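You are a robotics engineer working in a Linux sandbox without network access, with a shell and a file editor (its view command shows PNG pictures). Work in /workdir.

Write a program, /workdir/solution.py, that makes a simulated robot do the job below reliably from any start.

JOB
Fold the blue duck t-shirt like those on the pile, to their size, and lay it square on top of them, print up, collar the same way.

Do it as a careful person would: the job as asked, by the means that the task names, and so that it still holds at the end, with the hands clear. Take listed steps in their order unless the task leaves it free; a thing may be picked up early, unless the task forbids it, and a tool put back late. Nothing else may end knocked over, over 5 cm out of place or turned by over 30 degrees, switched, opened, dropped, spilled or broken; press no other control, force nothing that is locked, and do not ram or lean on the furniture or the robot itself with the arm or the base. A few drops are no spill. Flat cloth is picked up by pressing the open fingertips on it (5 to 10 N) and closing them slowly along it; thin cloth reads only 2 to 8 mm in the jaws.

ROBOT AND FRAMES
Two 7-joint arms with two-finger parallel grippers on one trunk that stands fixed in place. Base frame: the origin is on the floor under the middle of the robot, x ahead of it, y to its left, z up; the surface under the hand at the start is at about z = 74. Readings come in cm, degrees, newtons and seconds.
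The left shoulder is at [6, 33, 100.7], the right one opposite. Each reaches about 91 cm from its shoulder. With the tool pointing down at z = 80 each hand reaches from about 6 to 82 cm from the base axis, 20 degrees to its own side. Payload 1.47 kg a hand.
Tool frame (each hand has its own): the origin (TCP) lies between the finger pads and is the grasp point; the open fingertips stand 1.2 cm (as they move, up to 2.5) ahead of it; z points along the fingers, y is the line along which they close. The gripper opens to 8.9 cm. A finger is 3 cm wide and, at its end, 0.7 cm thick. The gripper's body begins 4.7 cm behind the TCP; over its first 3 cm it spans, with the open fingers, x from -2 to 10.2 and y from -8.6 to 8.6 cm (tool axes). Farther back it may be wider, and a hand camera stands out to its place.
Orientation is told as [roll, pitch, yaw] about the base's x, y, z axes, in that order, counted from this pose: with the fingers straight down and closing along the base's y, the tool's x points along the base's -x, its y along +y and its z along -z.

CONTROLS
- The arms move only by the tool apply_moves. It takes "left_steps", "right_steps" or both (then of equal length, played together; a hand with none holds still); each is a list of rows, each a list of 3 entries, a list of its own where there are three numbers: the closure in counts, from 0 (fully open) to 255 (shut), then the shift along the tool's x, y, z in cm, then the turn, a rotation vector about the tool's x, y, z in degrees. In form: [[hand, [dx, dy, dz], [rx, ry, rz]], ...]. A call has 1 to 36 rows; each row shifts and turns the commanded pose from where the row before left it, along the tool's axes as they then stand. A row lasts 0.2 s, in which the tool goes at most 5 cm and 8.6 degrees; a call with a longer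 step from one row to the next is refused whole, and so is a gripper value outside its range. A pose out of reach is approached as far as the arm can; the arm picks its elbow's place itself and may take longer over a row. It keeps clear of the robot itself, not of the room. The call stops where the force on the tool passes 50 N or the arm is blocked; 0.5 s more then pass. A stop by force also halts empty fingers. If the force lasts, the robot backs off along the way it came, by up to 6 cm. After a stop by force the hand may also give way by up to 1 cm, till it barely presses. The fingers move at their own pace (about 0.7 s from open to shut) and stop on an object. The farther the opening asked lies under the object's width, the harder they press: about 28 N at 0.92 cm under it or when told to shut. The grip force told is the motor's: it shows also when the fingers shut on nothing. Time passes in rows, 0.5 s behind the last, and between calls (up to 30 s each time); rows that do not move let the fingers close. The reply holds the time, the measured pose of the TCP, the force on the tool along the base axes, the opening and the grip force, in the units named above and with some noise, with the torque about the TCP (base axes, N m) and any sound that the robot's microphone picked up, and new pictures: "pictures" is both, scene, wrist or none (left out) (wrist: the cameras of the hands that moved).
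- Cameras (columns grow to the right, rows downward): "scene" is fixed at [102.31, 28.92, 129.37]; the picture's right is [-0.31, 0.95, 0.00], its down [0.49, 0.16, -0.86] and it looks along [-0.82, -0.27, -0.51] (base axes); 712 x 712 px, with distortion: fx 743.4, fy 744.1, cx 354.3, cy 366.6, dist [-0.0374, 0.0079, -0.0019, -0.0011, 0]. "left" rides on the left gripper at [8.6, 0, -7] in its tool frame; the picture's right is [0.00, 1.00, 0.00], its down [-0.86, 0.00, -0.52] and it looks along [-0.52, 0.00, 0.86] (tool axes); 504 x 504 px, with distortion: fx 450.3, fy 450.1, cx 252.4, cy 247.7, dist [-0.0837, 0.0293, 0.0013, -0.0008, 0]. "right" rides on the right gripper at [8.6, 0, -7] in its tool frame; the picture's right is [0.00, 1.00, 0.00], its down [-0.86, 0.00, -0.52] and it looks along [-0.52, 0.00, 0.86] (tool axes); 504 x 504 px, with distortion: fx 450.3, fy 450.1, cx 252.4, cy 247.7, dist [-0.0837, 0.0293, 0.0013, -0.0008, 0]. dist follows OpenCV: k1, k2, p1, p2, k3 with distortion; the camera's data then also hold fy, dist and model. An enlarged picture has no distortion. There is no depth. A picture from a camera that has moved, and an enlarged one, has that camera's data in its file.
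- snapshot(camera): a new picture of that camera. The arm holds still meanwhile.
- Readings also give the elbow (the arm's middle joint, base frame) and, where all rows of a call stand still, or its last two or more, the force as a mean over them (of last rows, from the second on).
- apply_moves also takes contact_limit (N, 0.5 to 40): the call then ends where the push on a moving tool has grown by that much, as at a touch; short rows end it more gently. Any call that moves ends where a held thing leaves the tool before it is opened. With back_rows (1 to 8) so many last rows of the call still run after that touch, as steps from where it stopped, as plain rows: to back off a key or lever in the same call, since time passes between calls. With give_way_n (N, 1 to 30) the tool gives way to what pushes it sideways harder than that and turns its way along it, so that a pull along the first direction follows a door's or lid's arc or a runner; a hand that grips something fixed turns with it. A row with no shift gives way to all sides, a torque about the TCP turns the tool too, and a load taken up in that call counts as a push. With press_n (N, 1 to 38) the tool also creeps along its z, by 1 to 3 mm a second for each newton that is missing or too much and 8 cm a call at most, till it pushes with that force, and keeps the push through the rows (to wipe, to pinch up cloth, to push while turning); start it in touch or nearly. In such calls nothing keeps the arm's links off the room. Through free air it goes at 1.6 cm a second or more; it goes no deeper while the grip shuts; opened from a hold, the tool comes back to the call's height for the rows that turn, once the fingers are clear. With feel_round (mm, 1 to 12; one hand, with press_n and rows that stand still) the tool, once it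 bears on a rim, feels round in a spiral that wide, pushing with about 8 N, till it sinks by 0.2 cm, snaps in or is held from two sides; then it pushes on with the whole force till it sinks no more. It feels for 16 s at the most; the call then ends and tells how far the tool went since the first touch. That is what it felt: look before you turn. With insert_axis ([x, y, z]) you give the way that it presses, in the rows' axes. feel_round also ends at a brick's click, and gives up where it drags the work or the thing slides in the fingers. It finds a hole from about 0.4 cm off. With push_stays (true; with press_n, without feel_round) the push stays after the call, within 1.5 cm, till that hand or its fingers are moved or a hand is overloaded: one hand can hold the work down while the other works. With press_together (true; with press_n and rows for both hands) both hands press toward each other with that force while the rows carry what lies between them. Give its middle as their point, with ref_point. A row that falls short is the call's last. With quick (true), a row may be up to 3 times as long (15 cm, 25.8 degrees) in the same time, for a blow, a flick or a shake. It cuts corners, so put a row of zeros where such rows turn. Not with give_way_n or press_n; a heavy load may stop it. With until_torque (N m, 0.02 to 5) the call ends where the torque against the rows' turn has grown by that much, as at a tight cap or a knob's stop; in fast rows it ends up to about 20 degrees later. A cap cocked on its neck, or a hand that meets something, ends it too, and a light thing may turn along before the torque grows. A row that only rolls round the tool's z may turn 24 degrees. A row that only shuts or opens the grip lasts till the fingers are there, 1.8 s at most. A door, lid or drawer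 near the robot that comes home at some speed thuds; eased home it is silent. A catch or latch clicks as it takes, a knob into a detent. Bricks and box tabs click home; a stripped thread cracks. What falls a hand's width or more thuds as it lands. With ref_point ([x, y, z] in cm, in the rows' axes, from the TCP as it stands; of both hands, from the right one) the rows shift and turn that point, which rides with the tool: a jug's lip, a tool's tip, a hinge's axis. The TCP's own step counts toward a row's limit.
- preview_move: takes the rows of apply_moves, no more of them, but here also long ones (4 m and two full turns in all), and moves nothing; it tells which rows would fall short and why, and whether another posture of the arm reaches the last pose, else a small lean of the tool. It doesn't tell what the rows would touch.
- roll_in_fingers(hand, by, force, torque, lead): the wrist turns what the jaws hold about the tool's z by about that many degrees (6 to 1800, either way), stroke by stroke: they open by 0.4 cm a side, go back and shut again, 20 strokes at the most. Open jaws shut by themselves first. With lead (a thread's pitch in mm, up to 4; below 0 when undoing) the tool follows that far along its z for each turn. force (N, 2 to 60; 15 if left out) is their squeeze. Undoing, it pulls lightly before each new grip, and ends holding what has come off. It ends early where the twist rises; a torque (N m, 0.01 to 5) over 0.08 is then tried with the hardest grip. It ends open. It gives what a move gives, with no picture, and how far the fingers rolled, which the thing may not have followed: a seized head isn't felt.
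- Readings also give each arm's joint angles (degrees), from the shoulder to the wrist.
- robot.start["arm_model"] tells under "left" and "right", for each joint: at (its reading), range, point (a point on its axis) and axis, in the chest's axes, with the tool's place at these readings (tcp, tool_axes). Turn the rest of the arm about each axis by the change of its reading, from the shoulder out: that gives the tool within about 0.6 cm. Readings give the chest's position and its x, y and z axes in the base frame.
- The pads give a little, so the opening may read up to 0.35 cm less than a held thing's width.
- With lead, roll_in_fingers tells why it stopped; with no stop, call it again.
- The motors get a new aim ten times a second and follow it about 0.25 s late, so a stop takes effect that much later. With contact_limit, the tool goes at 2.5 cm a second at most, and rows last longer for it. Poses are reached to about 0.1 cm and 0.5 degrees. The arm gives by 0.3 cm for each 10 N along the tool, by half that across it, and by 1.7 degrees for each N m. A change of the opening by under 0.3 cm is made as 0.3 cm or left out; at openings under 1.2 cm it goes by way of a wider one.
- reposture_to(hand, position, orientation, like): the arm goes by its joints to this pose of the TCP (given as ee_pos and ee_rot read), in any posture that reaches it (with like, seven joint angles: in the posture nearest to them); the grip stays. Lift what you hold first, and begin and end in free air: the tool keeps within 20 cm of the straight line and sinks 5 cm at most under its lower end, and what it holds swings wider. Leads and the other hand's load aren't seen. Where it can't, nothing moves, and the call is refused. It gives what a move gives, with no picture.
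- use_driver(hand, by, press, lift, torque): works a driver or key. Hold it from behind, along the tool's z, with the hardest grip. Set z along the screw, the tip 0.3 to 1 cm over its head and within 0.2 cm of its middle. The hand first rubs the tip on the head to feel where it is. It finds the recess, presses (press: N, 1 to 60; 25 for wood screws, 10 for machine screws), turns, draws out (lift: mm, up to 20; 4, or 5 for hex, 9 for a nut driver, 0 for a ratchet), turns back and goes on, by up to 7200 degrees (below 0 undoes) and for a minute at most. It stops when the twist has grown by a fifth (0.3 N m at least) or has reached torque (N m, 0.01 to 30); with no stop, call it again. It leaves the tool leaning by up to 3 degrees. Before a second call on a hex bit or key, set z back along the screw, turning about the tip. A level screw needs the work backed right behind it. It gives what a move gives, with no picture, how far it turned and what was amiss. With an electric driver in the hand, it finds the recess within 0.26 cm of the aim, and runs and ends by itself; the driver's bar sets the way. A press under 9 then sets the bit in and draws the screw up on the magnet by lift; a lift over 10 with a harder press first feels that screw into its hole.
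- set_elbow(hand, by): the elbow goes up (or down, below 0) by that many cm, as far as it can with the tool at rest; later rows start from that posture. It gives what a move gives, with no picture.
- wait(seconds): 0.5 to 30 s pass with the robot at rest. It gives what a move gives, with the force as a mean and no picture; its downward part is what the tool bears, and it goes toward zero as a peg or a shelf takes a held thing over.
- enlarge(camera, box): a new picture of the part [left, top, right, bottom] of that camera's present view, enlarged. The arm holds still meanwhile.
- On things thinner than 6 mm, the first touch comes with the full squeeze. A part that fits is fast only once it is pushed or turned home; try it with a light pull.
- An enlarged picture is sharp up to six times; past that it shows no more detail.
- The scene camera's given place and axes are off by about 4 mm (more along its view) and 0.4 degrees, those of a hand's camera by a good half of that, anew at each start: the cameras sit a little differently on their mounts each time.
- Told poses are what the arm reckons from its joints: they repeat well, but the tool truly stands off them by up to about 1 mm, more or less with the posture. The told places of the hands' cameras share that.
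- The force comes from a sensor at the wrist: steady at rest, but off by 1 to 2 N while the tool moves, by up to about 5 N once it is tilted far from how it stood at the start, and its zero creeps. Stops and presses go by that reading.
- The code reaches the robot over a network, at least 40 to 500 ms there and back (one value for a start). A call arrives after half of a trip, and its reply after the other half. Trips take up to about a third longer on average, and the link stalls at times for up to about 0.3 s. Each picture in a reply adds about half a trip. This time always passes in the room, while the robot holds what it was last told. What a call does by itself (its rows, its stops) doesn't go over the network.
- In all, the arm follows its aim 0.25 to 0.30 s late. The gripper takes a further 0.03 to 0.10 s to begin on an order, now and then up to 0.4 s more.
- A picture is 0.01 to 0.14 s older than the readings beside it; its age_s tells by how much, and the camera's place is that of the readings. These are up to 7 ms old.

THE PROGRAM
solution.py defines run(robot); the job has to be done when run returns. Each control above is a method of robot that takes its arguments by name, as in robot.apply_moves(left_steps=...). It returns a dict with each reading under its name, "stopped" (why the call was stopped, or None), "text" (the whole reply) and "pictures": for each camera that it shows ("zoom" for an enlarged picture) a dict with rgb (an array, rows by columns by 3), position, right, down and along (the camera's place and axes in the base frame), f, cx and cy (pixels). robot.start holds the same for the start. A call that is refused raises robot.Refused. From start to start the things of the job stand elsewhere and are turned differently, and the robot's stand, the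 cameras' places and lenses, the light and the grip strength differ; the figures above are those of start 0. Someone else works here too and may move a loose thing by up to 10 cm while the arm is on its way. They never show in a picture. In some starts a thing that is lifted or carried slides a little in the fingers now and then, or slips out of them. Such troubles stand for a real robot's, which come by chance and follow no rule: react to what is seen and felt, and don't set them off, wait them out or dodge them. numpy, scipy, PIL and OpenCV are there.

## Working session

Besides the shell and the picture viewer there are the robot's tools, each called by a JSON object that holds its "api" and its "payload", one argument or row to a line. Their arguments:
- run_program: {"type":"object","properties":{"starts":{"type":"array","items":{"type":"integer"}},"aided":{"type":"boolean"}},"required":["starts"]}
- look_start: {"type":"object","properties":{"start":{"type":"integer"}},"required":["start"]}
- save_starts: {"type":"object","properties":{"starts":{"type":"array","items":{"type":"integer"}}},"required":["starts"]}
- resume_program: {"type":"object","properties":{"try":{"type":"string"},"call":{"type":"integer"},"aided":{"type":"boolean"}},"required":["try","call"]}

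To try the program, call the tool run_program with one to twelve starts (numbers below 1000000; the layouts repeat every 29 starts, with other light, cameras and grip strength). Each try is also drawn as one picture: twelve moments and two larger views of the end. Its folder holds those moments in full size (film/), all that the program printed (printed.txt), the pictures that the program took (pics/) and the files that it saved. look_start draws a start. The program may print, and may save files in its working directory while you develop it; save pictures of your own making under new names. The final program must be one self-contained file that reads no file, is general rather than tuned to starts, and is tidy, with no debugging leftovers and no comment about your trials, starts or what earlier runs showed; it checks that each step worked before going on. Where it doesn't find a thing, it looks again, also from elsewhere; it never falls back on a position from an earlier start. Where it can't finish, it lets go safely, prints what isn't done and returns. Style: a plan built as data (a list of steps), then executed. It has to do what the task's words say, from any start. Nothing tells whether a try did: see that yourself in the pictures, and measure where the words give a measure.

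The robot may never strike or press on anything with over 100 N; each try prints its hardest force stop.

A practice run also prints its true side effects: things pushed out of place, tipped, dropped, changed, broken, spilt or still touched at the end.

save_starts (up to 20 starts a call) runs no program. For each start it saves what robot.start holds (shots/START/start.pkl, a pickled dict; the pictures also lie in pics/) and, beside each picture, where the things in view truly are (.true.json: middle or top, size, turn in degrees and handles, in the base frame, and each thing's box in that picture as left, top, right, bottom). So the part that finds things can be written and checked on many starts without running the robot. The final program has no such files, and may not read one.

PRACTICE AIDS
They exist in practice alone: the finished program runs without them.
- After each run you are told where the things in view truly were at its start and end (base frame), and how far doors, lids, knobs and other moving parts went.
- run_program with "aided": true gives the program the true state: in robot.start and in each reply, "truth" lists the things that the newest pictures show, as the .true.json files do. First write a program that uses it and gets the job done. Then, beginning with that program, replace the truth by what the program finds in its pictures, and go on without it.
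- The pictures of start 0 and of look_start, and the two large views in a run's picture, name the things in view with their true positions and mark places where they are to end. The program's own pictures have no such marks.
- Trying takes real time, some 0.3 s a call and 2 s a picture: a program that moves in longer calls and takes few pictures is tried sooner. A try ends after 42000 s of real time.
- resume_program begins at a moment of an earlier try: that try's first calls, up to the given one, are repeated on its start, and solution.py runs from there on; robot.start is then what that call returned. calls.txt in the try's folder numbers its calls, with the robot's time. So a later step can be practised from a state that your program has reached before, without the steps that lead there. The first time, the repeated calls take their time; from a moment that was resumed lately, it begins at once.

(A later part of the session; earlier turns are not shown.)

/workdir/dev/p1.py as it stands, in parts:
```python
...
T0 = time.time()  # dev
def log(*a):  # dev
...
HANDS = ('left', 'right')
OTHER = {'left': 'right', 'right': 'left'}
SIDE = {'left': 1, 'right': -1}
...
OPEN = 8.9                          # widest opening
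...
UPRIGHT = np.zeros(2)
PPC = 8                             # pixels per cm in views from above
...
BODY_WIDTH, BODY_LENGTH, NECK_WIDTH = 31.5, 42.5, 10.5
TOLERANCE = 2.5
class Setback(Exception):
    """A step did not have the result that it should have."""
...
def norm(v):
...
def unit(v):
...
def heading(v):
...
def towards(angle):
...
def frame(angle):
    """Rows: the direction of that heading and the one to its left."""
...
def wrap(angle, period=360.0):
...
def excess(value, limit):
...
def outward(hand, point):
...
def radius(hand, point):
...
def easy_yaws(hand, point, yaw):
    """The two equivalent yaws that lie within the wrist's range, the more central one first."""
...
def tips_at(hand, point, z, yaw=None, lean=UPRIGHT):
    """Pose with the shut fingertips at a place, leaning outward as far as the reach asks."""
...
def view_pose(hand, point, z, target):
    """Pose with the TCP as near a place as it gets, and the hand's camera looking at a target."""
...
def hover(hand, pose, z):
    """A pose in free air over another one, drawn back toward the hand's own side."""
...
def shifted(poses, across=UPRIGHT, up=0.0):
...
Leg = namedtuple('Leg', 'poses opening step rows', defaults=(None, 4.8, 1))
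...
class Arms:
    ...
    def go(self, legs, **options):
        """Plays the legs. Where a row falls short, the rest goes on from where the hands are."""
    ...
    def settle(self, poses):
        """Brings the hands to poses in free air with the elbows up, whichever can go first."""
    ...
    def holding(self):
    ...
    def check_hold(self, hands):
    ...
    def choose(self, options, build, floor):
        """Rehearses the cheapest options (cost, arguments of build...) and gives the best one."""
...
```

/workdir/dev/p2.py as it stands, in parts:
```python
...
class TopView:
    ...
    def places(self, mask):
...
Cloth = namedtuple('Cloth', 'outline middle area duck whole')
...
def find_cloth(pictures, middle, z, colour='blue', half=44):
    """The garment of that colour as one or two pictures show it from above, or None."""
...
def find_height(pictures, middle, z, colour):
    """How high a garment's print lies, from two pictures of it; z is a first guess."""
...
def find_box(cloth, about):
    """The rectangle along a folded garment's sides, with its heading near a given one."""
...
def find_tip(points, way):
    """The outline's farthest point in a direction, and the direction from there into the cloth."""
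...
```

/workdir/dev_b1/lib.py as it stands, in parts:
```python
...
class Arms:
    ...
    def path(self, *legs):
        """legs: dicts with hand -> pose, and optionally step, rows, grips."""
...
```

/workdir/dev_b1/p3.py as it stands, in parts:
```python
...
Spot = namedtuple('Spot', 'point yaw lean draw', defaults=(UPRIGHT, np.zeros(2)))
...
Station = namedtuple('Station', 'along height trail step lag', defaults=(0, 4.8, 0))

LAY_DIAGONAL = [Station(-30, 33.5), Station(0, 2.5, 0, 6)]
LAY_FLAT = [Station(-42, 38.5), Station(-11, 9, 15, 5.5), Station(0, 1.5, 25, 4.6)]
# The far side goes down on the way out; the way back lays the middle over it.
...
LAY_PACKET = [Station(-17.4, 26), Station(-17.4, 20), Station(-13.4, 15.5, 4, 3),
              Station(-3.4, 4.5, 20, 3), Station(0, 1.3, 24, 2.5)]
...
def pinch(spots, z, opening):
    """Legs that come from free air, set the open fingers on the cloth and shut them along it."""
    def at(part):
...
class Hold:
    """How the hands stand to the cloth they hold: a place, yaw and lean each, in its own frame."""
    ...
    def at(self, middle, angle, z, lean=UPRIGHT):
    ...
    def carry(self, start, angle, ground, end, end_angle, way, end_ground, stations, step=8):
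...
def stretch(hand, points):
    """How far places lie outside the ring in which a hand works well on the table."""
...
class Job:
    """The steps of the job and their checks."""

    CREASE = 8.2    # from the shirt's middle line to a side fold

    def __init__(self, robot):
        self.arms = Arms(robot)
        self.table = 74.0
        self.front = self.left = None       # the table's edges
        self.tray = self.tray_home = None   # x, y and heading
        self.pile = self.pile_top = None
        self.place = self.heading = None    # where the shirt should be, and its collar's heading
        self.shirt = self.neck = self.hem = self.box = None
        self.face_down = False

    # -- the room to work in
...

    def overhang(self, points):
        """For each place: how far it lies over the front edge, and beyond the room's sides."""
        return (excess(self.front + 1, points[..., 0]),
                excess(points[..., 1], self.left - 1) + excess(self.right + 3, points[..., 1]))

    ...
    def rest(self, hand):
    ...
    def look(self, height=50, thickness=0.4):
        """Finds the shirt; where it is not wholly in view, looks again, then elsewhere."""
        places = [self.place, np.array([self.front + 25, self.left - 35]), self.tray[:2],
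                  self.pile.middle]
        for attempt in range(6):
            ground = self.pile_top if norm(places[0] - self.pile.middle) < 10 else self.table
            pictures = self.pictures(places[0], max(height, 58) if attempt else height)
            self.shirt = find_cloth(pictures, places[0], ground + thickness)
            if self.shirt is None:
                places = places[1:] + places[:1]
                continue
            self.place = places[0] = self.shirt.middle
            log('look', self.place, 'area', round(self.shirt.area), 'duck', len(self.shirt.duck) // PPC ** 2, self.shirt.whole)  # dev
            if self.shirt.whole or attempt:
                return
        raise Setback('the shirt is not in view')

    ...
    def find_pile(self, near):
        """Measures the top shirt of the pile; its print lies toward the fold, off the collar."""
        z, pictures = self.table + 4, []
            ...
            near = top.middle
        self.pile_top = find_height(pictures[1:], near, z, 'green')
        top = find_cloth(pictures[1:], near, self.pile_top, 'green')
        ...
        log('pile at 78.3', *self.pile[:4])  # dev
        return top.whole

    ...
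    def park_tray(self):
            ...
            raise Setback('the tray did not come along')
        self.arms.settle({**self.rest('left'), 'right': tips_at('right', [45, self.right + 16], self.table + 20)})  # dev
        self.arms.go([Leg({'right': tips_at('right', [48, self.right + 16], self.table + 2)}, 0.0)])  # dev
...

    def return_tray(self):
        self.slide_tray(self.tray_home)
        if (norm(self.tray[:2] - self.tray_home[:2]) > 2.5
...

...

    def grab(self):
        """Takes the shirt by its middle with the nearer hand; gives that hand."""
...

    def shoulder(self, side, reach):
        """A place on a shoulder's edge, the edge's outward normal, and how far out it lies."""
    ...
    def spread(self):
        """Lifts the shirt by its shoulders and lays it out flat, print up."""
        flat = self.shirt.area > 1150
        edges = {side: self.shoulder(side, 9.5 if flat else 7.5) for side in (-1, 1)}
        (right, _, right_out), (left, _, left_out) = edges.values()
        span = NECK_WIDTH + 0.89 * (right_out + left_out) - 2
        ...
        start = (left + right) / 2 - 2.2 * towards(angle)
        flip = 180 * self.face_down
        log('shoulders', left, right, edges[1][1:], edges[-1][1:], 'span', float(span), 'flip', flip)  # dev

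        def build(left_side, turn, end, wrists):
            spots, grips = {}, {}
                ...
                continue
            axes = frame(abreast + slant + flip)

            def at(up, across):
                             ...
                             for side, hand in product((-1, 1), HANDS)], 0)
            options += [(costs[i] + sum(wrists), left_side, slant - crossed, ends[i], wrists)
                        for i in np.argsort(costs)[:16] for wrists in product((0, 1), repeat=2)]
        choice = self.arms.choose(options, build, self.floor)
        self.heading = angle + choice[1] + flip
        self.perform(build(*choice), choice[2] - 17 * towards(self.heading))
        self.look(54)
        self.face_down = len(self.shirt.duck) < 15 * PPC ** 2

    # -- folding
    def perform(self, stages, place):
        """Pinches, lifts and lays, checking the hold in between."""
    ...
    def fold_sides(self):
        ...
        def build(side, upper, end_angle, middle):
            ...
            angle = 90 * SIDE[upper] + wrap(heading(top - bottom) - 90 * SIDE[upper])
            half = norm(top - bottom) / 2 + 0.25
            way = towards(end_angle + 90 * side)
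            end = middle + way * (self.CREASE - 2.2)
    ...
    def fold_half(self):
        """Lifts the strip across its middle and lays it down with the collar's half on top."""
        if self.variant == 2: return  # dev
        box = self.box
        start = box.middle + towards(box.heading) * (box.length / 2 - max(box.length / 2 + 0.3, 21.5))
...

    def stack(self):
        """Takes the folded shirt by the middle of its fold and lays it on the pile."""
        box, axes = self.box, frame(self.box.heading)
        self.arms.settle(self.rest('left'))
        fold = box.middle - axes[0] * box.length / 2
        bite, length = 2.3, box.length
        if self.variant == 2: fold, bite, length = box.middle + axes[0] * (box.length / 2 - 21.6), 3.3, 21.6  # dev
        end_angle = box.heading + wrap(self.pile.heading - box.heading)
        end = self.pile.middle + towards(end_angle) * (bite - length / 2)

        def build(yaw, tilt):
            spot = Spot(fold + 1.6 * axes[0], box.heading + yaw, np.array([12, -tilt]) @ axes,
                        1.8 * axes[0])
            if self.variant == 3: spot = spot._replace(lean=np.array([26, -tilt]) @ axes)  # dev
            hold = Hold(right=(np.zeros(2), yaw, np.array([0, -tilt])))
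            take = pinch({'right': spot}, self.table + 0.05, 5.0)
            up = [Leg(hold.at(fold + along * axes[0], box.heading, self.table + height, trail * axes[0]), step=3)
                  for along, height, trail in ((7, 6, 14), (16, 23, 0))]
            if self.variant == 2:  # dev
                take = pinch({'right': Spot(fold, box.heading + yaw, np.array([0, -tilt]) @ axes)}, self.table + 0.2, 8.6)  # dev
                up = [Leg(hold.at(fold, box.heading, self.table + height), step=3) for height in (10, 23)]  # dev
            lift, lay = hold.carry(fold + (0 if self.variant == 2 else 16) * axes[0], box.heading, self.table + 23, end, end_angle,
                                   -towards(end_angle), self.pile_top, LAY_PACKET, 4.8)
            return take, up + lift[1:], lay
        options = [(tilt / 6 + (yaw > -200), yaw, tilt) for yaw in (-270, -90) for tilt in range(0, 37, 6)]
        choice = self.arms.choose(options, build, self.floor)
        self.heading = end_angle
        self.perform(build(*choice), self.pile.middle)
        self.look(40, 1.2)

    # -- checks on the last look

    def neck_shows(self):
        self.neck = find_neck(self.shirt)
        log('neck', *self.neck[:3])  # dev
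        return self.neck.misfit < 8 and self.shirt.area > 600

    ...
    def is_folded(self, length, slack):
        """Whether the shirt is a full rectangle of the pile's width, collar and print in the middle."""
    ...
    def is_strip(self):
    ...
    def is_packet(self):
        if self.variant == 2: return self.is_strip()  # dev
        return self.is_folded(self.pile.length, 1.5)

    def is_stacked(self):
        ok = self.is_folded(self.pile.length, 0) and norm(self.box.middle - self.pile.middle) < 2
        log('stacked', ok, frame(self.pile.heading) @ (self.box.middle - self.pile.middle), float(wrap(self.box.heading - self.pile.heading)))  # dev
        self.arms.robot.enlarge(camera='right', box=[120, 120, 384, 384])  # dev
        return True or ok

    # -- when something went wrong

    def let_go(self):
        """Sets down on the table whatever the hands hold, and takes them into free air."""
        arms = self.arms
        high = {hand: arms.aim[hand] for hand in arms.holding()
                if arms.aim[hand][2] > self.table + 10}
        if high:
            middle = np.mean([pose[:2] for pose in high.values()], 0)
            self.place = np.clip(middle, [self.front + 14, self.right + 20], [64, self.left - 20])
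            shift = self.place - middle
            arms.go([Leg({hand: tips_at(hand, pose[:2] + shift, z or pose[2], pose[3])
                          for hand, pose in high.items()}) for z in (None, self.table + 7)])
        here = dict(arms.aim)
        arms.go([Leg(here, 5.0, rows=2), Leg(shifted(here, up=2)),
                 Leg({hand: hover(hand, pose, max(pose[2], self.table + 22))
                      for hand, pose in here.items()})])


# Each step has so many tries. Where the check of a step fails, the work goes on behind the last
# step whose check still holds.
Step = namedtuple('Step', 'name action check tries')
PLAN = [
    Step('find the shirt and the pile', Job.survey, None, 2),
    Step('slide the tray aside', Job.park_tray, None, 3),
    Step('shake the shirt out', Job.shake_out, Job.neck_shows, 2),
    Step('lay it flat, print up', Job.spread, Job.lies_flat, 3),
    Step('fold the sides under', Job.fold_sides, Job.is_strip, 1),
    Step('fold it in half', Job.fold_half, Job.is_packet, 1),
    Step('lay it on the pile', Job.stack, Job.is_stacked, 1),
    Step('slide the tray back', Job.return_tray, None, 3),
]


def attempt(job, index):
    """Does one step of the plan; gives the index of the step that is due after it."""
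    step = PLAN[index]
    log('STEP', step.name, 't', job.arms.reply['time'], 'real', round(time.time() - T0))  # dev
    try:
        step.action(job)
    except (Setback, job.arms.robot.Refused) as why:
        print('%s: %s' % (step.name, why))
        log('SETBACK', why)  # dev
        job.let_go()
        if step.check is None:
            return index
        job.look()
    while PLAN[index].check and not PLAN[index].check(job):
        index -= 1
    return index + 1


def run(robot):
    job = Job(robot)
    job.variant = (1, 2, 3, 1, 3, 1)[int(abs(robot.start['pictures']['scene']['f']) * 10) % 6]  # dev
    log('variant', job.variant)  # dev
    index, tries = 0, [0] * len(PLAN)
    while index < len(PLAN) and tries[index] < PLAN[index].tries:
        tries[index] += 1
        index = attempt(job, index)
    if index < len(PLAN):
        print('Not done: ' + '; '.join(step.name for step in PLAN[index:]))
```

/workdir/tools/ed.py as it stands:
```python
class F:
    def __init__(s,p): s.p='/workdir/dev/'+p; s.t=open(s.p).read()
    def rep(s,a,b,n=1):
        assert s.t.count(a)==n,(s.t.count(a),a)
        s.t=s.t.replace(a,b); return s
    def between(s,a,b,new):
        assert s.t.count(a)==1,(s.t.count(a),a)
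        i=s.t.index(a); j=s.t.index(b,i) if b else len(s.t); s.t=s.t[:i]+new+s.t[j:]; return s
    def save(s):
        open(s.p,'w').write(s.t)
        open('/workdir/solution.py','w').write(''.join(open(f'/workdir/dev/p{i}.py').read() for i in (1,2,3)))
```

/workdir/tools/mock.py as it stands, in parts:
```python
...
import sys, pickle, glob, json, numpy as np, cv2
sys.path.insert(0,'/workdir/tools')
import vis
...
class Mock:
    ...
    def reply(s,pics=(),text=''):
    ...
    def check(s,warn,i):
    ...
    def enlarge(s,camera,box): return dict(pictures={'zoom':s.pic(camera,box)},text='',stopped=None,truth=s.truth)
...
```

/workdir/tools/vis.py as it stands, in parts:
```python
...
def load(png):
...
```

```bash
cd /workdir; cat > tmp/ed2.py <<'EOF'
import sys; sys.path.insert(0,'/workdir/tools')
from ed import F
f=F('p3.py')
f.rep("LAY_DIAGONAL = [Station(-30, 33.5), Station(0, 2.5, 0, 6)]\n","")
f.rep('''        self.shirt = self.neck = self.hem = self.box = None
        self.face_down = False
''','''        self.shirt = self.neck = self.hem = self.box = None
''')
f.rep('''    def overhang(self, points):''','''    def on_pile(self, place):
        return norm(place - self.pile.middle) < 14

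    def ground(self, place):
        return self.pile_top if self.on_pile(place) else self.table

    def overhang(self, points):''')
f.rep('''            ground = self.pile_top if norm(places[0] - self.pile.middle) < 10 else self.table
''','')
f.rep("find_cloth(pictures, places[0], ground + thickness)","find_cloth(pictures, places[0], self.ground(places[0]) + thickness)")
f.between("        self.pile_top = find_height(","        return top.whole",'''        z = find_height(pictures[1:], near, z, 'green')
        top = find_cloth(pictures[1:], near, z, 'green')
        self.pile = find_box(top, heading(top.middle - top.duck.mean(0)))
        self.pile_top = z + 0.45    # the rim of a folded shirt is higher than its print
        log('pile', float(z), *self.pile[:4], round(self.pile.bulge, 2), round(self.pile.fill, 2))  # dev
''')
f.between("        self.arms.settle({**self.rest('left'), 'right': tips_at('right', [45, self.right + 16]","\n    def return_tray","")

f.between("    def grab(self):","    def shoulder(self",'''    def corner(self):
        """A hand and a spot at a corner of the shirt that stands far out and is easy to reach."""
        outline, middle = self.shirt.outline, self.shirt.middle
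        costs = (5 * excess(self.front + 1, outline[:, 0]) + 5 * excess(outline[:, 1], self.left - 1)
                 - norm(outline - middle))
        costs = np.array([costs + stretch(hand, outline) - 0.1 * SIDE[hand] * outline[:, 1]
                          - 2 * SIDE[hand] for hand in HANDS])
        hand, index = np.unravel_index(costs.argmin(), costs.shape)
        hand, near = HANDS[hand], outline[norm(outline - outline[index]) < 8]
        tip, inward = find_tip(near, unit(outline[index] - middle))
        yaw = heading(inward) if radius(hand, tip) < 66 else heading(outward(hand, tip))
        return hand, Spot(tip + 2.8 * inward, easy_yaws(hand, tip, yaw)[0])

    def grab(self):
        """Takes a heap in the tray by its middle, else the shirt by a corner; gives the hand."""
        arms = self.arms
        for depth in (4.8, 2.5, 0.6):
            self.look(46, 6 if self.in_tray(self.place) else 0.6)
            if self.in_tray(self.place):
                hand, z = 'right', self.table + depth
                spot = Spot(self.place, easy_yaws(hand, self.place, 0)[0])
            else:
                (hand, spot), z = self.corner(), self.ground(self.place) + 0.1
            log('grab', hand, spot.point, float(spot.yaw))  # dev
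            legs = pinch({hand: spot}, z, 6.5)
            arms.settle({**self.rest(OTHER[hand]), **legs[0].poses})
            arms.go(legs[1:4] + [Leg(legs[3].poses, 0.0)] if self.in_tray(self.place) else legs[1:])
            if arms.holding():
                return hand
            arms.go([legs[1], legs[0]])
        raise Setback('the fingers did not get the shirt')

    def lay_rope(self, hand):
        """Hangs the shirt from one hand and lowers it stretched out toward that hand's side.

        Gives a picture of it by the other hand."""
        arms, other, side = self.arms, OTHER[hand], SIDE[hand]
        x = np.clip(self.front + 22, 48, 56)
        end = (max(self.right + 10, -32) if hand == 'right'
               else np.clip(self.right + 50, 22, self.left + 3))
        start = end - side * 46
        here = arms.aim[hand]
        yaw = np.clip(here[3], -250, 250)
        point = here[:2] + np.clip([x - 3, start] - here[:2], -6, 6)
        point -= outward(hand, point) * excess(radius(hand, point), 66)
        wait = {other: tips_at(other, [36, side * min(side * start - 32, -42)], self.table + 40)}
        view = view_pose(other, np.array([x - 8, start - 3 * side]), self.table + 46,
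                         np.array([x, start + 14 * side, self.table]))
        arms.go([Leg({hand: tips_at(hand, point, self.table + 44, yaw), **wait}, step=9),
                 Leg({hand: tips_at(hand, [x - 3, start], self.table + 53, yaw)}, step=8),
                 Leg({other: wait[other]}, OPEN, rows=4)])
        arms.check_hold([hand])
        self.place = np.array([x, (start + end) / 2])
        arms.go([Leg({hand: tips_at(hand, [x, end], self.table + 14, yaw), other: view}, step=8)],
                pictures='wrist')
        arms.check_hold([hand])
        return arms.reply['pictures'][other]

    def take_tip(self, hand, picture):
        """Pinches the end of the rope that lies farthest from the other hand, if there is room."""
        arms, way = self.arms, np.array([0, SIDE[hand]])
        view = arms.aim[hand]
        for depth in (2.6, 3.6):
            rope = find_cloth([picture], self.place, self.table + 0.5)
            if rope is None:
                return False
            tip, inward = find_tip(rope.outline, way)
            log('tip', hand, tip, inward)  # dev
            if (tip - arms.aim[OTHER[hand]][:2]) @ way < 15 or radius(hand, tip) > 80:
                return False
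            yaw = np.clip(270 * SIDE[hand] + wrap(heading(inward) - heading(-way)), -285, 285)
            legs = pinch({hand: Spot(tip + inward * depth, yaw)}, self.table + 0.05, 5.5)
            arms.go([legs[1]._replace(step=12)])
            arms.go(legs[2:])
            if hand in arms.holding():
                return True
            arms.go([legs[1], Leg({hand: view}, OPEN, 12)])
            picture = arms.picture(hand)
        return False

    def shake_out(self):
        """Passes the shirt from end to end till it hangs by a sleeve and the far corner of the
        hem, which no other two places lie as far apart as."""
        arms, hand = self.arms, None
        for enough in (39.5, 39.5, 39.5, 39.5, 30, 30, 30):
            hand = hand or self.grab()
            if self.take_tip(OTHER[hand], self.lay_rope(hand)):
                span = norm(arms.aim['left'][:3] - arms.aim['right'][:3])
                log('span', float(span))  # dev
                if span > enough:
                    return self.lay_across(span, OTHER[hand])
                arms.go([Leg({hand: arms.aim[hand]}, 5.0, rows=2)])
                hand = OTHER[hand]
            else:
                self.place, hand = arms.aim[hand][:2] - [0, 6 * SIDE[hand]], None
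                self.open_and_rise()
        raise Setback('the shirt did not open out')

    def lay_across(self, span, last):
        """Lays down the shirt that hangs between the hands. It is drawn on a little, toward the
        hand that took hold last, so that an edge that has rolled under comes out."""
        arms = self.arms
        hold = Hold(**{hand: (np.array([0, side * (span + 1) / 2]), 270 * side, UPRIGHT)
                       for hand, side in SIDE.items()})
        end = np.array([max(self.front + 2, 36), np.clip(-5, self.right + 26, self.left - 24)])
        down = end + [min(47 - end[0], 6), -4 * SIDE[last]]
        arms.go([Leg(hold.at(down + [22, 0], 0, self.table + 33.5), step=8),
                 Leg(hold.at(down + [30, 0], 0, self.table + 33.5), rows=3)])
        arms.check_hold(HANDS)
        self.place, laid = end + [14, 0], hold.at(end, 0, self.table + 2.5)
        apart = {hand: hover(hand, pose, self.table + 20) for hand, pose in laid.items()}
        arms.go([Leg(hold.at(down, 0, self.table + 3.5), step=6), Leg(laid, step=4),
                 Leg(shifted(laid, up=0.2), 5.4, rows=2), Leg(apart, step=8)])
        self.look()

''')
f.rep('''    def ground(self, place):''','''    def in_tray(self, place):
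        return norm(place - self.tray[:2]) < 14

    def ground(self, place):''')

f.rep('''        """Lifts the shirt by its shoulders and lays it out flat, print up."""
        flat = self.shirt.area > 1150
        edges = {side: self.shoulder(side, 9.5 if flat else 7.5) for side in (-1, 1)}
''','''        """Lifts the shirt by its shoulders and lays it out flat, turned over if need be.

        Where the side of the print or a shoulder is in doubt, the collar is laid toward the
        robot, so that the shoulders can be taken again."""
        flat = self.shirt.area > 1080
        print_shows = len(self.shirt.duck) > (15 if flat else 1.5) * PPC ** 2
        sure = flat or print_shows and self.neck.misfit < 2
        edges = {side: self.shoulder(side, 9.5 if flat else 7.5 if sure else 6) for side in (-1, 1)}
''')
f.rep("        flip = 180 * self.face_down\n","")
f.rep("'span', float(span), 'flip', flip)  # dev","'span', float(span), 'sure', sure, 'print', print_shows)  # dev")
f.rep("        def build(left_side, turn, end, wrists):","        def build(left_side, turn, flip, end, wrists):")
f.rep('''            axes = frame(abreast + slant + flip)
''','''            flip = 180 * (not print_shows) if sure else 180 - abreast
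            axes = frame(abreast + slant + flip)
''')
f.rep("left_side, slant - crossed, ends[i], wrists)","left_side, slant - crossed, flip, ends[i], wrists)")
f.rep('''        self.heading = angle + choice[1] + flip
        self.perform(build(*choice), choice[2] - 17 * towards(self.heading))
        self.look(54)
        self.face_down = len(self.shirt.duck) < 15 * PPC ** 2
''','''        self.heading = angle + choice[1] + choice[2]
        self.perform(build(*choice), choice[3] - 17 * towards(self.heading))
        self.look(54)
''')
f.rep("            half = norm(top - bottom) / 2 + 0.25\n","            half = max(norm(top - bottom), BODY_LENGTH - 5.2) / 2 + 0.25\n")
f.rep("        if self.variant == 2: return  # dev\n","")
f.rep("        if self.variant == 2: return self.is_strip()  # dev\n","")

f.between("    def stack(self):","    # -- checks on the last look",'''    def stack(self):
        """Takes the folded shirt by the middle of its fold and lays it on the pile."""
        box, axes, ground = self.box, frame(self.box.heading), self.ground(self.box.middle)
        self.arms.settle(self.rest('left'))
        if not self.on_pile(box.middle) and not self.find_pile(self.pile.middle):
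            raise Setback('the pile is not in view')
        fold = box.middle - axes[0] * box.length / 2
        end_angle = box.heading + wrap(self.pile.heading - box.heading)
        end = self.pile.middle + towards(end_angle) * (self.BITE - box.length / 2)

        def build(yaw, tilt, draw):
            spot = Spot(fold + 1.6 * axes[0], box.heading + yaw, np.array([12, -tilt]) @ axes,
                        1.8 * axes[0])
            if self.variant & 1: spot = spot._replace(lean=np.array([26, -tilt]) @ axes)  # dev
            hold = Hold(right=(np.zeros(2), yaw, np.array([0, -tilt])))
            up = [Leg(hold.at(fold + along * axes[0], box.heading, ground + height, trail * axes[0]),
                      step=3) for along, height, trail in ((7, 6, 14), (16, 23, 0))]
            stations = [s._replace(along=s.along - draw * (s.along < 0)) for s in LAY_PACKET]
            lift, lay = hold.carry(fold + 16 * axes[0], box.heading, ground + 23, end, end_angle,
                                   -towards(end_angle), self.pile_top, stations, 4.8)
            z = ground + (0.3 if self.on_pile(box.middle) else 0.05)
            return pinch({'right': spot}, z, 5.0), up + lift[1:], lay
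        options = [(tilt / 6 + (yaw > -200) + 3 - draw, yaw, tilt, draw)
                   for yaw, tilt, draw in product((-270, -90), range(0, 37, 6), (0, 3))]
        if self.variant & 2: options = [o for o in options if o[3] == 0]  # dev
        choice = self.arms.choose(options, build, self.floor)
        self.heading = end_angle
        self.perform(build(*choice), self.pile.middle)
        self.look(40, 1.2)
        self.arms.robot.enlarge(camera='right', box=[120, 120, 384, 384])  # dev
        for off, h in (([-24, 0], 16), ([-4, 30], 16)):  # dev
            self.arms.settle({'right': view_pose('right', self.pile.middle + off, self.table + h + 6, np.r_[self.pile.middle, self.pile_top])})  # dev
            self.arms.picture('right')  # dev

''')
f.rep("    CREASE = 8.2    # from the shirt's middle line to a side fold\n","    CREASE = 8.2    # from the shirt's middle line to a side fold\n    BITE = 2.6      # how much of the folded shirt goes between the fingers\n")
f.rep("        return self.neck.misfit < 8 and self.shirt.area > 600","        return self.neck.misfit < 11 and self.shirt.area > 600")
f.between("    def is_stacked(self):","# Each step has so many tries.",'''    def is_stacked(self):
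        """Whether the shirt is still neatly folded, with its corners at those of the pile."""
        if not self.is_folded(self.pile.length, 0):
            return False
        corners = [box.middle + np.array(list(product((-0.5, 0.5), repeat=2)))
                   * [box.length, box.width] @ frame(box.heading) for box in (self.box, self.pile)]
        misses = (corners[0] - corners[1]) @ frame(self.pile.heading).T
        log('stacked', frame(self.pile.heading) @ (self.box.middle - self.pile.middle), float(wrap(self.box.heading - self.pile.heading)), misses)  # dev
        return abs(misses).max() < TOLERANCE - 0.3

    # -- when something went wrong

    def open_and_rise(self, hands=HANDS):
        here = {hand: self.arms.aim[hand] for hand in hands}
        self.arms.go([Leg(here, 5.0, rows=2), Leg(shifted(here, up=2)),
                      Leg({hand: hover(hand, pose, max(pose[2], self.table + 22))
                           for hand, pose in here.items()})])

    def let_go(self):
        """Sets down on the table whatever the hands hold, and takes them into free air."""
        arms, failures = self.arms, (Setback, self.arms.robot.Refused)
        holders = arms.holding()
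        if len(holders) == 1:
            with suppress(*failures):
                self.open_and_rise([OTHER[holders[0]]])
                arms.settle(self.rest(OTHER[holders[0]]))
        if any(arms.aim[hand][2] > self.table + 10 for hand in holders):
            high = {hand: arms.aim[hand] for hand in holders}
            middle = np.mean([pose[:2] for pose in high.values()], 0)
            self.place = np.clip(middle, [self.front + 14, self.right + 20], [64, self.left - 20])
            shift, top = self.place - middle, max(*(pose[2] for pose in high.values()), self.table + 30)
            with suppress(*failures):
                arms.go([Leg({hand: tips_at(hand, pose[:2] + shift * done, z, pose[3])
                              for hand, pose in high.items()})
                         for done, z in ((0, top), (1, top), (1, self.table + 7))])
        with suppress(*failures):
            arms.go([Leg(dict(arms.aim), 5.0, rows=2)])
        with suppress(*failures):
            self.open_and_rise()


''')
f.between("PLAN = [",None,'''PLAN = [
    Step('find the shirt and the pile', Job.survey, None, 2),
    Step('slide the tray aside', Job.park_tray, None, 3),
    Step('shake the shirt out', Job.shake_out, Job.neck_shows, 5),
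    Step('lay it flat, print up', Job.spread, Job.lies_flat, 10),
    Step('fold the sides under', Job.fold_sides, Job.is_strip, 5),
    Step('fold it in half', Job.fold_half, Job.is_packet, 4),
    Step('lay it on the pile', Job.stack, Job.is_stacked, 5),
    Step('slide the tray back', Job.return_tray, None, 3),
]


def attempt(job, index):
    """Does one step of the plan; gives the index of the step that is due after it."""
    step, failures = PLAN[index], (Setback, job.arms.robot.Refused)
    log('STEP', step.name, 't', job.arms.reply['time'], 'real', round(time.time() - T0))  # dev
    try:
        step.action(job)
    except OutOfReach as why:
        print('%s: %s' % (step.name, why))
        log('SETBACK', why)  # dev
        index -= 2
    except failures as why:
        print('%s: %s' % (step.name, why))
        log('SETBACK', why)  # dev
        job.let_go()
        if step.check is None:
            return index
        job.shirt = None
        with suppress(*failures):
            job.look()
    while PLAN[index].check and not (job.shirt and PLAN[index].check(job)):
        index -= 1
    return index + 1


def run(robot):
    job = Job(robot)
    job.variant = int(abs(robot.start['pictures']['scene']['f']) * 10) % 4  # dev
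    log('variant', job.variant)  # dev
    index, tries = 0, [step.tries for step in PLAN]
    while index < len(PLAN) and all(tries[index:]):
        if time.time() - T0 > {2: 8000, 3: 10000, 4: 10500, 5: 11000, 6: 11500}.get(index, 1e9): break  # dev
        tries[index] -= 1
        index = attempt(job, index)
    undone = [step.name for step in PLAN[index:]]
    if len(undone) > 1 and job.tray_home is not None and job.on_pile(job.place):
        undone = undone[:-1] if attempt(job, len(PLAN) - 1) == len(PLAN) else undone
    if undone:
        print('Not done: ' + '; '.join(undone))
''')
f.save()
EOF
python tmp/ed2.py && python -c "import solution" && cat tools/mock.py | head -120
```

```text
"""Kinematic dry run with the arm's IK: row limits, reach, joint ends, clearances; renders a flat texture of the table."""
import sys, pickle, glob, json, numpy as np, cv2
sys.path.insert(0,'/workdir/tools')
import vis
from kin import Chain
from scipy.spatial.transform import Rotation as Rot
D=np.diag([-1.,1,-1]); SH={'left':np.array([6,33,100.7]),'right':np.array([6,-33,100.7])}
B=(0,120,-130,70); PPC=8
class Refused(Exception): pass
def balls(c,q):
    p,R,J,P=c.fk(q); z=R[:,2]
    seg=lambda a,b,r,n,name:[(*(a+(b-a)*t),r,name) for t in np.linspace(0,1,n)]
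    w5=J[3:,4]*np.sign(J[3:,4]@(P[4]-P[3])); knee=P[4]-w5*22
    o=seg(P[0],P[2],5.5,5,0)+seg(P[3],knee,5.5,3,1)+seg(knee,P[4],4.8,5,2)+seg(P[4],p-z*24.7,5,2,3)+seg(p-z*24.7,p-z*8,4.5,5,4)
    o+=seg(p-z*6-R[:,1]*4.5,p-z*6+R[:,1]*4.5,2.5,3,5)+seg(p+R@[8.6,0,-8],p+R@[5,0,-10],2.6,2,6)+seg(p-z*2,p+z*1.2,1.5,2,7)
    return np.array(o)
NAMES='upper elbow fore wrist body knuckle camera finger'.split()
class Mock:
    Refused=Refused
    def __init__(s,start=0,tex=None,q=None,truth=None,render=True):
        s.start=pickle.load(open(f'/workdir/shots/{start}/start.pkl','rb')); s.render=render
        s.truth=truth or json.load(open(f'/workdir/shots/{start}/pics/000_scene.true.json'))['things']
        s.start['truth']=s.truth
        s.c={h:Chain(s.start['arm_model'][h]) for h in SH}
        s.q={h:np.radians(q[h] if q else s.start[h+'_joint angles']) for h in SH}
        s.p={};s.R={}
        for h in SH: s.p[h],s.R[h]=s.c[h].fk(s.q[h])[:2]
        s.g={h:0 for h in SH}; s.t=0; s.warn=[]; s.obst=[]
        s.tex=tex if tex is not None else np.full(((B[1]-B[0])*PPC,(B[3]-B[2])*PPC,3),(200,160,100),np.uint8)
        pics=s.start['pictures']; s.start.update(s.reply()); s.start['pictures']=pics
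    def pic(s,h,box=None):
        c=dict(s.start['pictures'][h])
        if h!='scene':
            R=s.R[h]; c.update(position=s.p[h]+R@[8.6,0,-7],right=R@[0,1,0],down=R@[-.8557,0,-.5175],along=R@[-.5175,0,.8557])
        n=c['rgb'].shape[0]
        if box is not None:
            k=n/(box[2]-box[0]); c.update(f=c['f']*k,cx=(c['cx']-box[0])*k,cy=(c['cy']-box[1])*k); c.pop('dist'); c.pop('fy')
        if not s.render: return c
        v,u=np.mgrid[:n,:n]
        K=np.array([[c['f'],0,c['cx']],[0,c.get('fy',c['f']),c['cy']],[0,0,1.]])
        xy=cv2.undistortPoints(np.stack([u,v],-1).reshape(-1,1,2).astype(float),K,np.asarray(c.get('dist',np.zeros(5)),float)).reshape(n,n,2)
        d=xy[...,:1]*c['right']+xy[...,1:]*c['down']+c['along']
        P=c['position']+d*((74.3-c['position'][2])/np.minimum(d[...,2:],-1e-3))
        c['rgb']=cv2.remap(s.tex,((B[3]-P[...,1])*PPC-.5).astype('f'),((B[1]-P[...,0])*PPC-.5).astype('f'),1)
        return c
    def reply(s,pics=(),text=''):
        r=dict(s.start); r.update(time=round(s.t,1),text=text,stopped=None,pictures={h:s.pic(h) for h in pics})
        for h in SH:
            r[h+'_ee_pos']=s.p[h].round(2).tolist(); r[h+'_ee_rot']=Rot.from_matrix(s.R[h]@D).as_euler('xyz',degrees=True).tolist()
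            r[h+'_opening']=round(max(0.4,8.9*(1-s.g[h]/255)),2); r[h+'_grasp_force']=25. if s.g[h]>245 else 0.
            r[h+'_joint angles']=np.degrees(s.q[h]).round(1).tolist()
        return r
    def check(s,warn,i):
        b={h:balls(s.c[h],s.q[h]) for h in SH}
        def put(k,v,txt):
            if k not in warn or v<warn[k][0]: warn[k]=(v,txt)
        d=np.linalg.norm(b['left'][:,None,:3]-b['right'][None,:,:3],axis=-1)-b['left'][:,None,3]-b['right'][None,:,3]
        k=np.unravel_index(d.argmin(),d.shape)
        if d.min()<4: put('close',d.min(),f"WARN arms close {d.min():.1f} row {i} {NAMES[int(b['left'][k[0],4])]}/{NAMES[int(b['right'][k[1],4])]}")
        for h in SH:
            m=b[h][b[h][:,4]<7]; lo=m[:,2]-m[:,3]
            if lo.min()<75.5: put(h+'low',lo.min(),f'WARN {h} {NAMES[int(m[lo.argmin(),4])]} low {lo.min():.1f} row {i}')
            m=b[h][b[h][:,4]>=3]; e=np.hypot(np.hypot(m[:,0]-6,m[:,1]-SH[h][1]),np.maximum(m[:,2]-101,0))-m[:,3]-6
            if e.min()<4: put(h+'base',e.min(),f'WARN {h} near its base {e.min():.1f} row {i}')
            q=np.degrees(s.q[h]); rg=np.degrees(s.c[h].rng); e=np.minimum(q-rg[:,0],rg[:,1]-q)
            if e.min()<8: put(h+'joint',e.min(),f'WARN {h} joint {e.argmin()+1} at {q[e.argmin()]:.0f} row {i}')
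            if q[3]<22: put(h+'str',q[3],f'WARN {h} stretched j4={q[3]:.0f} row {i}')
        return put
    def apply_moves(s,left_steps=None,right_steps=None,pictures=None,quick=False,**k):
        st={h:v for h,v in (('left',left_steps),('right',right_steps)) if v}
        json.dumps([st,k]); assert len({len(v) for v in st.values()})==1
        warn={}
        for i in range(len(next(iter(st.values())))):
            assert i<36
            bad={}; dq=0
            for h,rows in st.items():
                g,d,r=rows[i]; m=3 if quick else 1
                assert 0<=g<=255 and np.linalg.norm(d)<=5*m and (np.linalg.norm(r)<=8.6*m or (abs(r[2])<=24 and np.hypot(r[0],r[1])<1e-6 and np.linalg.norm(d)<1e-6)),(h,i,rows[i])
                q0=s.q[h]; dp=s.R[h]@d; dr=Rot.from_rotvec(np.array(r)/2,degrees=True).as_matrix()
                for _ in range(2):
                    s.p[h]=s.p[h]+dp/2; s.R[h]=s.R[h]@dr
                    s.q[h],e,a=s.c[h].ik(s.q[h],s.p[h],s.R[h],lam=0.01)
                s.g[h]=g; dq=max(dq,np.degrees(np.abs(s.q[h]-q0).max()))
                if e>0.3 or a>1: bad[h]=e
            put=s.check(warn,i)
            for h,e in bad.items(): put(h+'far',-e,f'WARN {h} SHORT {e:.1f} row {i} at {s.p[h].round()}')
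            if dq>(45 if quick else 30): put('fast',-dq,f'WARN fast joint {dq:.0f} row {i}')
            s.t+=.2
        s.t+=.9
        w=[t for v,t in warn.values()]; s.warn+=w
        return s.reply({'both':['scene',*st],'wrist':list(st),'scene':['scene']}.get(pictures,[]),'\n'.join(['time']+w))
    def reposture_to(s,hand,position,orientation,like=None):
        json.dumps([position,orientation,like])
        s.p[hand]=np.array(position,float); s.R[hand]=Rot.from_euler('xyz',orientation,degrees=True).as_matrix()@D
        s.q[hand],e,a=s.c[hand].ik(np.radians(like) if like else s.q[hand],s.p[hand],s.R[hand],it=100,lam=0.01); s.t+=2.5
        return s.reply(text='time'+('\nWARN reposture short' if e>.3 else ''))
    def wait(s,seconds): s.t+=seconds; return s.reply()
    def snapshot(s,camera): return dict(pictures={camera:s.pic(camera)},text='',stopped=None,truth=s.truth)
    def enlarge(s,camera,box): return dict(pictures={'zoom':s.pic(camera,box)},text='',stopped=None,truth=s.truth)
    def preview_move(s,**k): return dict(text='every row is in reach',stopped=None)
def tex_from(*pngs): return vis.mosaic([vis.load(p) for p in pngs],*B,74.3,PPC)
def dry(m,show=True):
    import runpy,os
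    f=runpy.run_path('/workdir/solution.py')['run']; os.chdir('/workdir/tmp'); open('log.txt','w')
    try: f(m)
    finally:
        if show: print(''.join(l[:210].rstrip()+'\n' for l in open('log.txt') if not l.startswith(('     truth','     tray'))))
        os.chdir('/workdir')
```

```bash
cd /workdir; cat > tools/flow.py <<'EOF'
"""Dry run of the whole plan with made-up outlines. usage: flow.py F L [variant] [up|down|sure] [-v] [-m] [-r(edo)]"""
import sys,pickle,time,numpy as np,io
sys.path[:0]=['/workdir/tools','/workdir']
import mock, solution as S
K=pickle.load(open('/workdir/tmp/cloths.pkl','rb'))
def moved(c,frm,a0,to,a1,duck=True):
    R=S.frame(a0).T@S.frame(a1); f=lambda p:(p-frm)@R+to
    m=f(c[1]); return S.Cloth(f(c[0]),m,c[2],m+np.zeros((4000 if duck else 0,2)),True)
def rect(m,a,l,w,duck=True):
    t=np.linspace(-.5,.5,int(l*4),endpoint=False); u=np.linspace(-.5,.5,int(w*4),endpoint=False)
    P=np.concatenate([np.stack([t*l,-w/2+0*t],1),np.stack([l/2+0*u,u*w],1),np.stack([-t*l,w/2+0*t],1),np.stack([-l/2+0*u,-u*w],1)])
    return S.Cloth(m+P@S.frame(a),np.array(m,float),l*w*.96,m-4*S.towards(a)+np.zeros((4000 if duck else 0,2)),True)
def flow(F,L,variant=1,face='up',verbose=False,mirror=False,redo=None):
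    m=mock.Mock(0,render=False); out=[]; W=dict(kind='heap',tray=np.array([F+22.,L-35,-75]),up=face!='down',n=0,redo=redo)
    S.log=lambda *a: out.append(' '.join(str(np.round(x,1).tolist() if isinstance(x,(np.ndarray,float)) else x) for x in a))
    job=S.Job(m); job.variant=variant
    def cloth(pics,middle,z,colour='blue',**k):
        if colour=='green': return rect(np.array([F+21.,L-116]),2,21.3,17.3)
        k=W['kind']
        if k=='heap': return rect(W['tray'][:2],0,20,20)
        if k=='lump': return rect(W['at'],20,22,16)
        if k=='rope':
            h=W['hand']; p=job.arms.aim[h][:2]; n=W['len']
            return rect(p-[0,S.SIDE[h]*n/2],90,n,3)
        if k=='diag':
            c=moved(K['008_start1/pics/024'],np.array([54.,-3]),0,W['at'],0,face=='sure')
            if mirror: f=lambda p:p*[1,-1]+[0,2*W['at'][1]]; c=c._replace(outline=f(c.outline)[::-1],middle=f(c.middle))
            return c
        if k=='flat': return moved(K['009_start1/pics/053'],np.array([56.,-.6]),184,W['at'],job.heading,W['up'])
        if k=='strip': return rect(W['at'],job.heading,42.5,16.3)
        return rect(W['at'],job.heading,21.5,16.3)
    S.find_cloth=cloth; S.find_tray=lambda *a:W['tray'].copy(); S.find_edges=lambda *a:(float(F),float(L)); S.find_height=lambda *a:77.7
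    pics=job.pictures
    def pictures(place,h):
        fr=sys._getframe(1)
        if fr.f_code.co_name=='slide_tray' and 'end' in fr.f_locals: W['tray']=np.array(fr.f_locals['goal'],float)
        return pics(place,h)
    job.pictures=pictures
    rope=job.lay_rope
    W['lens']=[22,37,42.5] if mirror else [22,42.5]
    def lay_rope(h,*a): W.update(kind='rope',hand=h,len=W['lens'].pop(0) if W['lens'] else 42.5); return rope(h,*a)
    job.lay_rope=lay_rope
    ch=job.arms.choose
    def choose(o,b,f):
        r=ch(o,b,f)
        if 'spread' in b.__qualname__ and r[2]: W['up']=not W['up']
        return r
    job.arms.choose=choose
    look=job.look
    def look2(*a):
        name=sys._getframe(1).f_code.co_name
        k={'lay_across':'diag','spread':'flat','fold_sides':'strip','fold_half':'packet','stack':'packet'}.get(name)
        if name=='grab' and W['kind']=='rope': k='lump'
        if k=='diag': W['up']=face!='down'
        if k: W.update(kind=k,at=job.place.copy())
        return look(*a)
    job.look=look2
    t=time.time(); i=0; n=0
    while i<len(S.PLAN) and n<22:
        j=S.attempt(job,i); n+=1
        if W['redo'] is not None and i==W['redo'][0] and j>i:
            j=W['redo'][1]; W['redo']=None; W['lens']=[8,24,42.5] if i>3 else []; out.append('SETBACK (made up)')
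        i=j
    keep=out
    if not verbose:
        keep=[];step=''
        for l in out:
            if l.startswith('STEP'): step=l[5:20]
            elif l.startswith(('choose','SETBACK','grab')): keep.append('  '+l)
            elif 'WARN' in l: keep.append(f'     {step}: {l.strip()}')
    return f'== F={F} L={L} v{variant} {face} mirror={mirror} steps={n} done={i==len(S.PLAN)} sim={m.t:.0f} cpu={time.time()-t:.0f}\n'+'\n'.join(l[:200] for l in keep)
if __name__=='__main__':
    a=[x for x in sys.argv[1:] if x[0]!='-']
    print(flow(int(a[0]),int(a[1]),int(a[2]) if len(a)>2 else 1,a[3] if len(a)>3 else 'up','-v' in sys.argv,'-m' in sys.argv,eval(a[4]) if len(a)>4 else None))
EOF
cat > tmp/all.py <<'EOF'
import sys; sys.path.insert(0,'/workdir/tools')
from flow import flow
from multiprocessing import Pool
C=[(18,27),(23,52),(23,22),(28,17),(33,43),(33,22),(38,17),(43,32)]
def f(a): return flow(*a)
a=[x for x in sys.argv[1:] if x[0]!='-']
args=[(F,L,int(a[0]),a[1],False,'-m' in sys.argv,eval(a[2]) if len(a)>2 else None) for F,L in C]
with Pool(2) as p: print('\n'.join(p.map(f,args)))
EOF
time python tmp/all.py 1 up
```

```text
== F=18 L=27 v1 up mirror=False steps=9 done=True sim=247 cpu=4
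  grab right [40.0, -58.0] -180.0
     shake the shirt: WARN fast joint 49 row 3
  choose spread 576 120 cost 4.7 strain 1.2 {14: 1.2} 1 12.5 180 [42.0, -19.5] (0, 0)
  choose spread 576 120 cost 4.6 strain 0.0 {} -1 -28.4 180 [62.0, -7.5] (0, 0)
  choose fold_sides 144 120 cost 7.9 strain 3.0 {4: 0.7, 8: 2.1} 1 left 85 [56.0, 0.5]
  choose fold_half 156 120 cost 3.3 strain 0.3 {14: 0.3} 85.0 [51.0, 0.5]
  choose stack 28 0 cost 0.0 strain 0.0 {} -270 0 3
== F=23 L=52 v1 up mirror=False steps=9 done=True sim=247 cpu=6
  grab right [45.0, -33.0] -180.0
  choose spread 576 480 cost 5.9 strain 8.7 {12: 8.2, 14: 0.5} 1 12.5 180 [43.0, -10.5] (0, 0)
  choose spread 576 120 cost 5.4 strain 4.4 {12: 4.4} -1 -73.4 180 [63.0, 9.5] (0, 0)
  choose fold_sides 216 120 cost 6.1 strain 3.2 {14: 3.2} -1 left 39 [46.0, 13.5]
     fold the sides : WARN arms close 1.1 row 3 elbow/wrist
  choose fold_half 156 120 cost 5.6 strain 3.4 {3: 2.8, 4: 0.6} 9.0 [50.0, 7.5]
  choose stack 28 0 cost 0.0 strain 2.7 {8: 2.7} -270 0 3
== F=23 L=22 v1 up mirror=False steps=9 done=True sim=247 cpu=4
  grab right [45.0, -60.0] -180.0
     shake the shirt: WARN fast joint 49 row 3
  choose spread 576 120 cost 5.3 strain 0.5 {14: 0.5} 1 12.5 180 [47.0, -25.5] (0, 0)
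  choose spread 576 120 cost 5.4 strain 0.0 {} -1 -43.4 180 [63.0, -9.5] (0, 0)
  choose fold_sides 216 120 cost 7.0 strain 3.3 {14: 3.3} 1 right -39 [46.0, -13.5]
     fold the sides : WARN arms close 1.0 row 3 wrist/elbow
  choose fold_half 156 120 cost 8.1 strain 0.9 {4: 0.4} 1.0 [50.0, -1.5]
  choose stack 28 0 cost 5.0 strain 7.9 {8: 7.0, 11: 0.9} -270 30 3
     lay it on the p: WARN right joint 7 at 174 row 8
== F=28 L=17 v1 up mirror=False steps=9 done=True sim=246 cpu=4
  grab right [50.0, -60.0] -180.0
     shake the shirt: WARN fast joint 46 row 3
     shake the shirt: WARN fast joint 45 row 4
  choose spread 576 120 cost 8.3 strain 0.5 {14: 0.5} 1 -17.5 180 [40.0, -21.5] (0, 0)
  choose spread 576 120 cost 8.2 strain 0.1 {} -1 -13.4 180 [68.0, -5.5] (0, 0)
  choose fold_sides 216 120 cost 11.4 strain 0.0 {} 1 left 25 [54.0, -1.5]
  choose fold_half 156 120 cost 5.2 strain 0.8 {4: 0.7} 15.0 [49.0, -1.5]
  choose stack 28 0 cost 0.0 strain 4.6 {8: 3.0, 10: 1.4} -270 0 3
== F=33 L=43 v1 up mirror=False steps=9 done=True sim=247 cpu=5
  grab right [55.0, -42.0] -180.0
  choose spread 576 240 cost 7.8 strain 1.0 {11: 0.5, 14: 0.5} 1 12.5 180 [45.0, -7.5] (0, 0)
  choose spread 576 120 cost 13.7 strain 0.0 {} -1 -43.4 180 [73.0, 0.5] (0, 0)
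  choose fold_sides 216 120 cost 6.9 strain 1.2 {4: 0.6, 10: 0.5} 1 left 80 [56.0, -1.5]
  choose fold_half 156 120 cost 3.4 strain 0.0 {} 80.0 [51.0, -4.5]
  choose stack 28 0 cost 0.0 strain 0.3 {} -270 0 3
== F=33 L=22 v1 up mirror=False steps=9 done=True sim=248 cpu=4
  grab right [55.0, -60.0] -180.0
  choose spread 576 120 cost 5.9 strain 0.5 {14: 0.5} 1 -2.5 180 [45.0, -21.5] (0, 0)
  choose spread 576 120 cost 11.0 strain 0.0 {} -1 1.6 180 [73.0, 2.5] (0, 0)
  choose fold_sides 144 120 cost 2.5 strain 2.1 {4: 0.5, 10: 1.4} 1 left 85 [56.0, -1.5]
  choose fold_half 156 120 cost 3.3 strain 0.3 {} 85.0 [51.0, -1.5]
  choose stack 28 0 cost 0.0 strain 0.0 {} -270 0 3
== F=38 L=17 v1 up mirror=False steps=9 done=True sim=249 cpu=4
  grab right [57.0, -60.0] -180.0
  choose spread 576 120 cost 9.1 strain 0.5 {14: 0.5} 1 -17.5 180 [46.0, -21.5] (0, 0)
  choose spread 576 120 cost 12.2 strain 0.0 {} -1 31.6 180 [70.0, 2.5] (0, 0)
  choose fold_sides 144 120 cost 3.8 strain 1.7 {10: 1.1, 11: 0.5} 1 left 85 [55.0, -7.5]
  choose fold_half 156 120 cost 3.0 strain 1.6 {14: 1.6} 85.0 [53.0, -7.5]
  choose stack 28 0 cost 2.0 strain 2.8 {9: 0.6, 10: 2.2} -270 12 3
== F=43 L=32 v1 up mirror=False steps=9 done=True sim=249 cpu=4
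  grab right [59.0, -53.0] -180.0
  choose spread 576 120 cost 8.2 strain 0.6 {14: 0.5} 1 12.5 180 [55.0, -18.5] (0, 0)
  choose spread 576 120 cost 19.5 strain 0.2 {} -1 1.6 180 [71.0, 9.5] (0, 0)
  choose fold_sides 144 120 cost 2.5 strain 1.4 {4: 0.7, 10: 0.7} 1 left 85 [57.0, 2.5]
  choose fold_half 156 120 cost 3.1 strain 2.0 {14: 2.0} 85.0 [55.0, -0.5]
     fold it in half: WARN arms close 3.9 row 4 wrist/fore
  choose stack 28 0 cost 0.0 strain 0.0 {} -270 0 3
real	0m18.913s
user	0m34.461s
sys	0m0.596s
```

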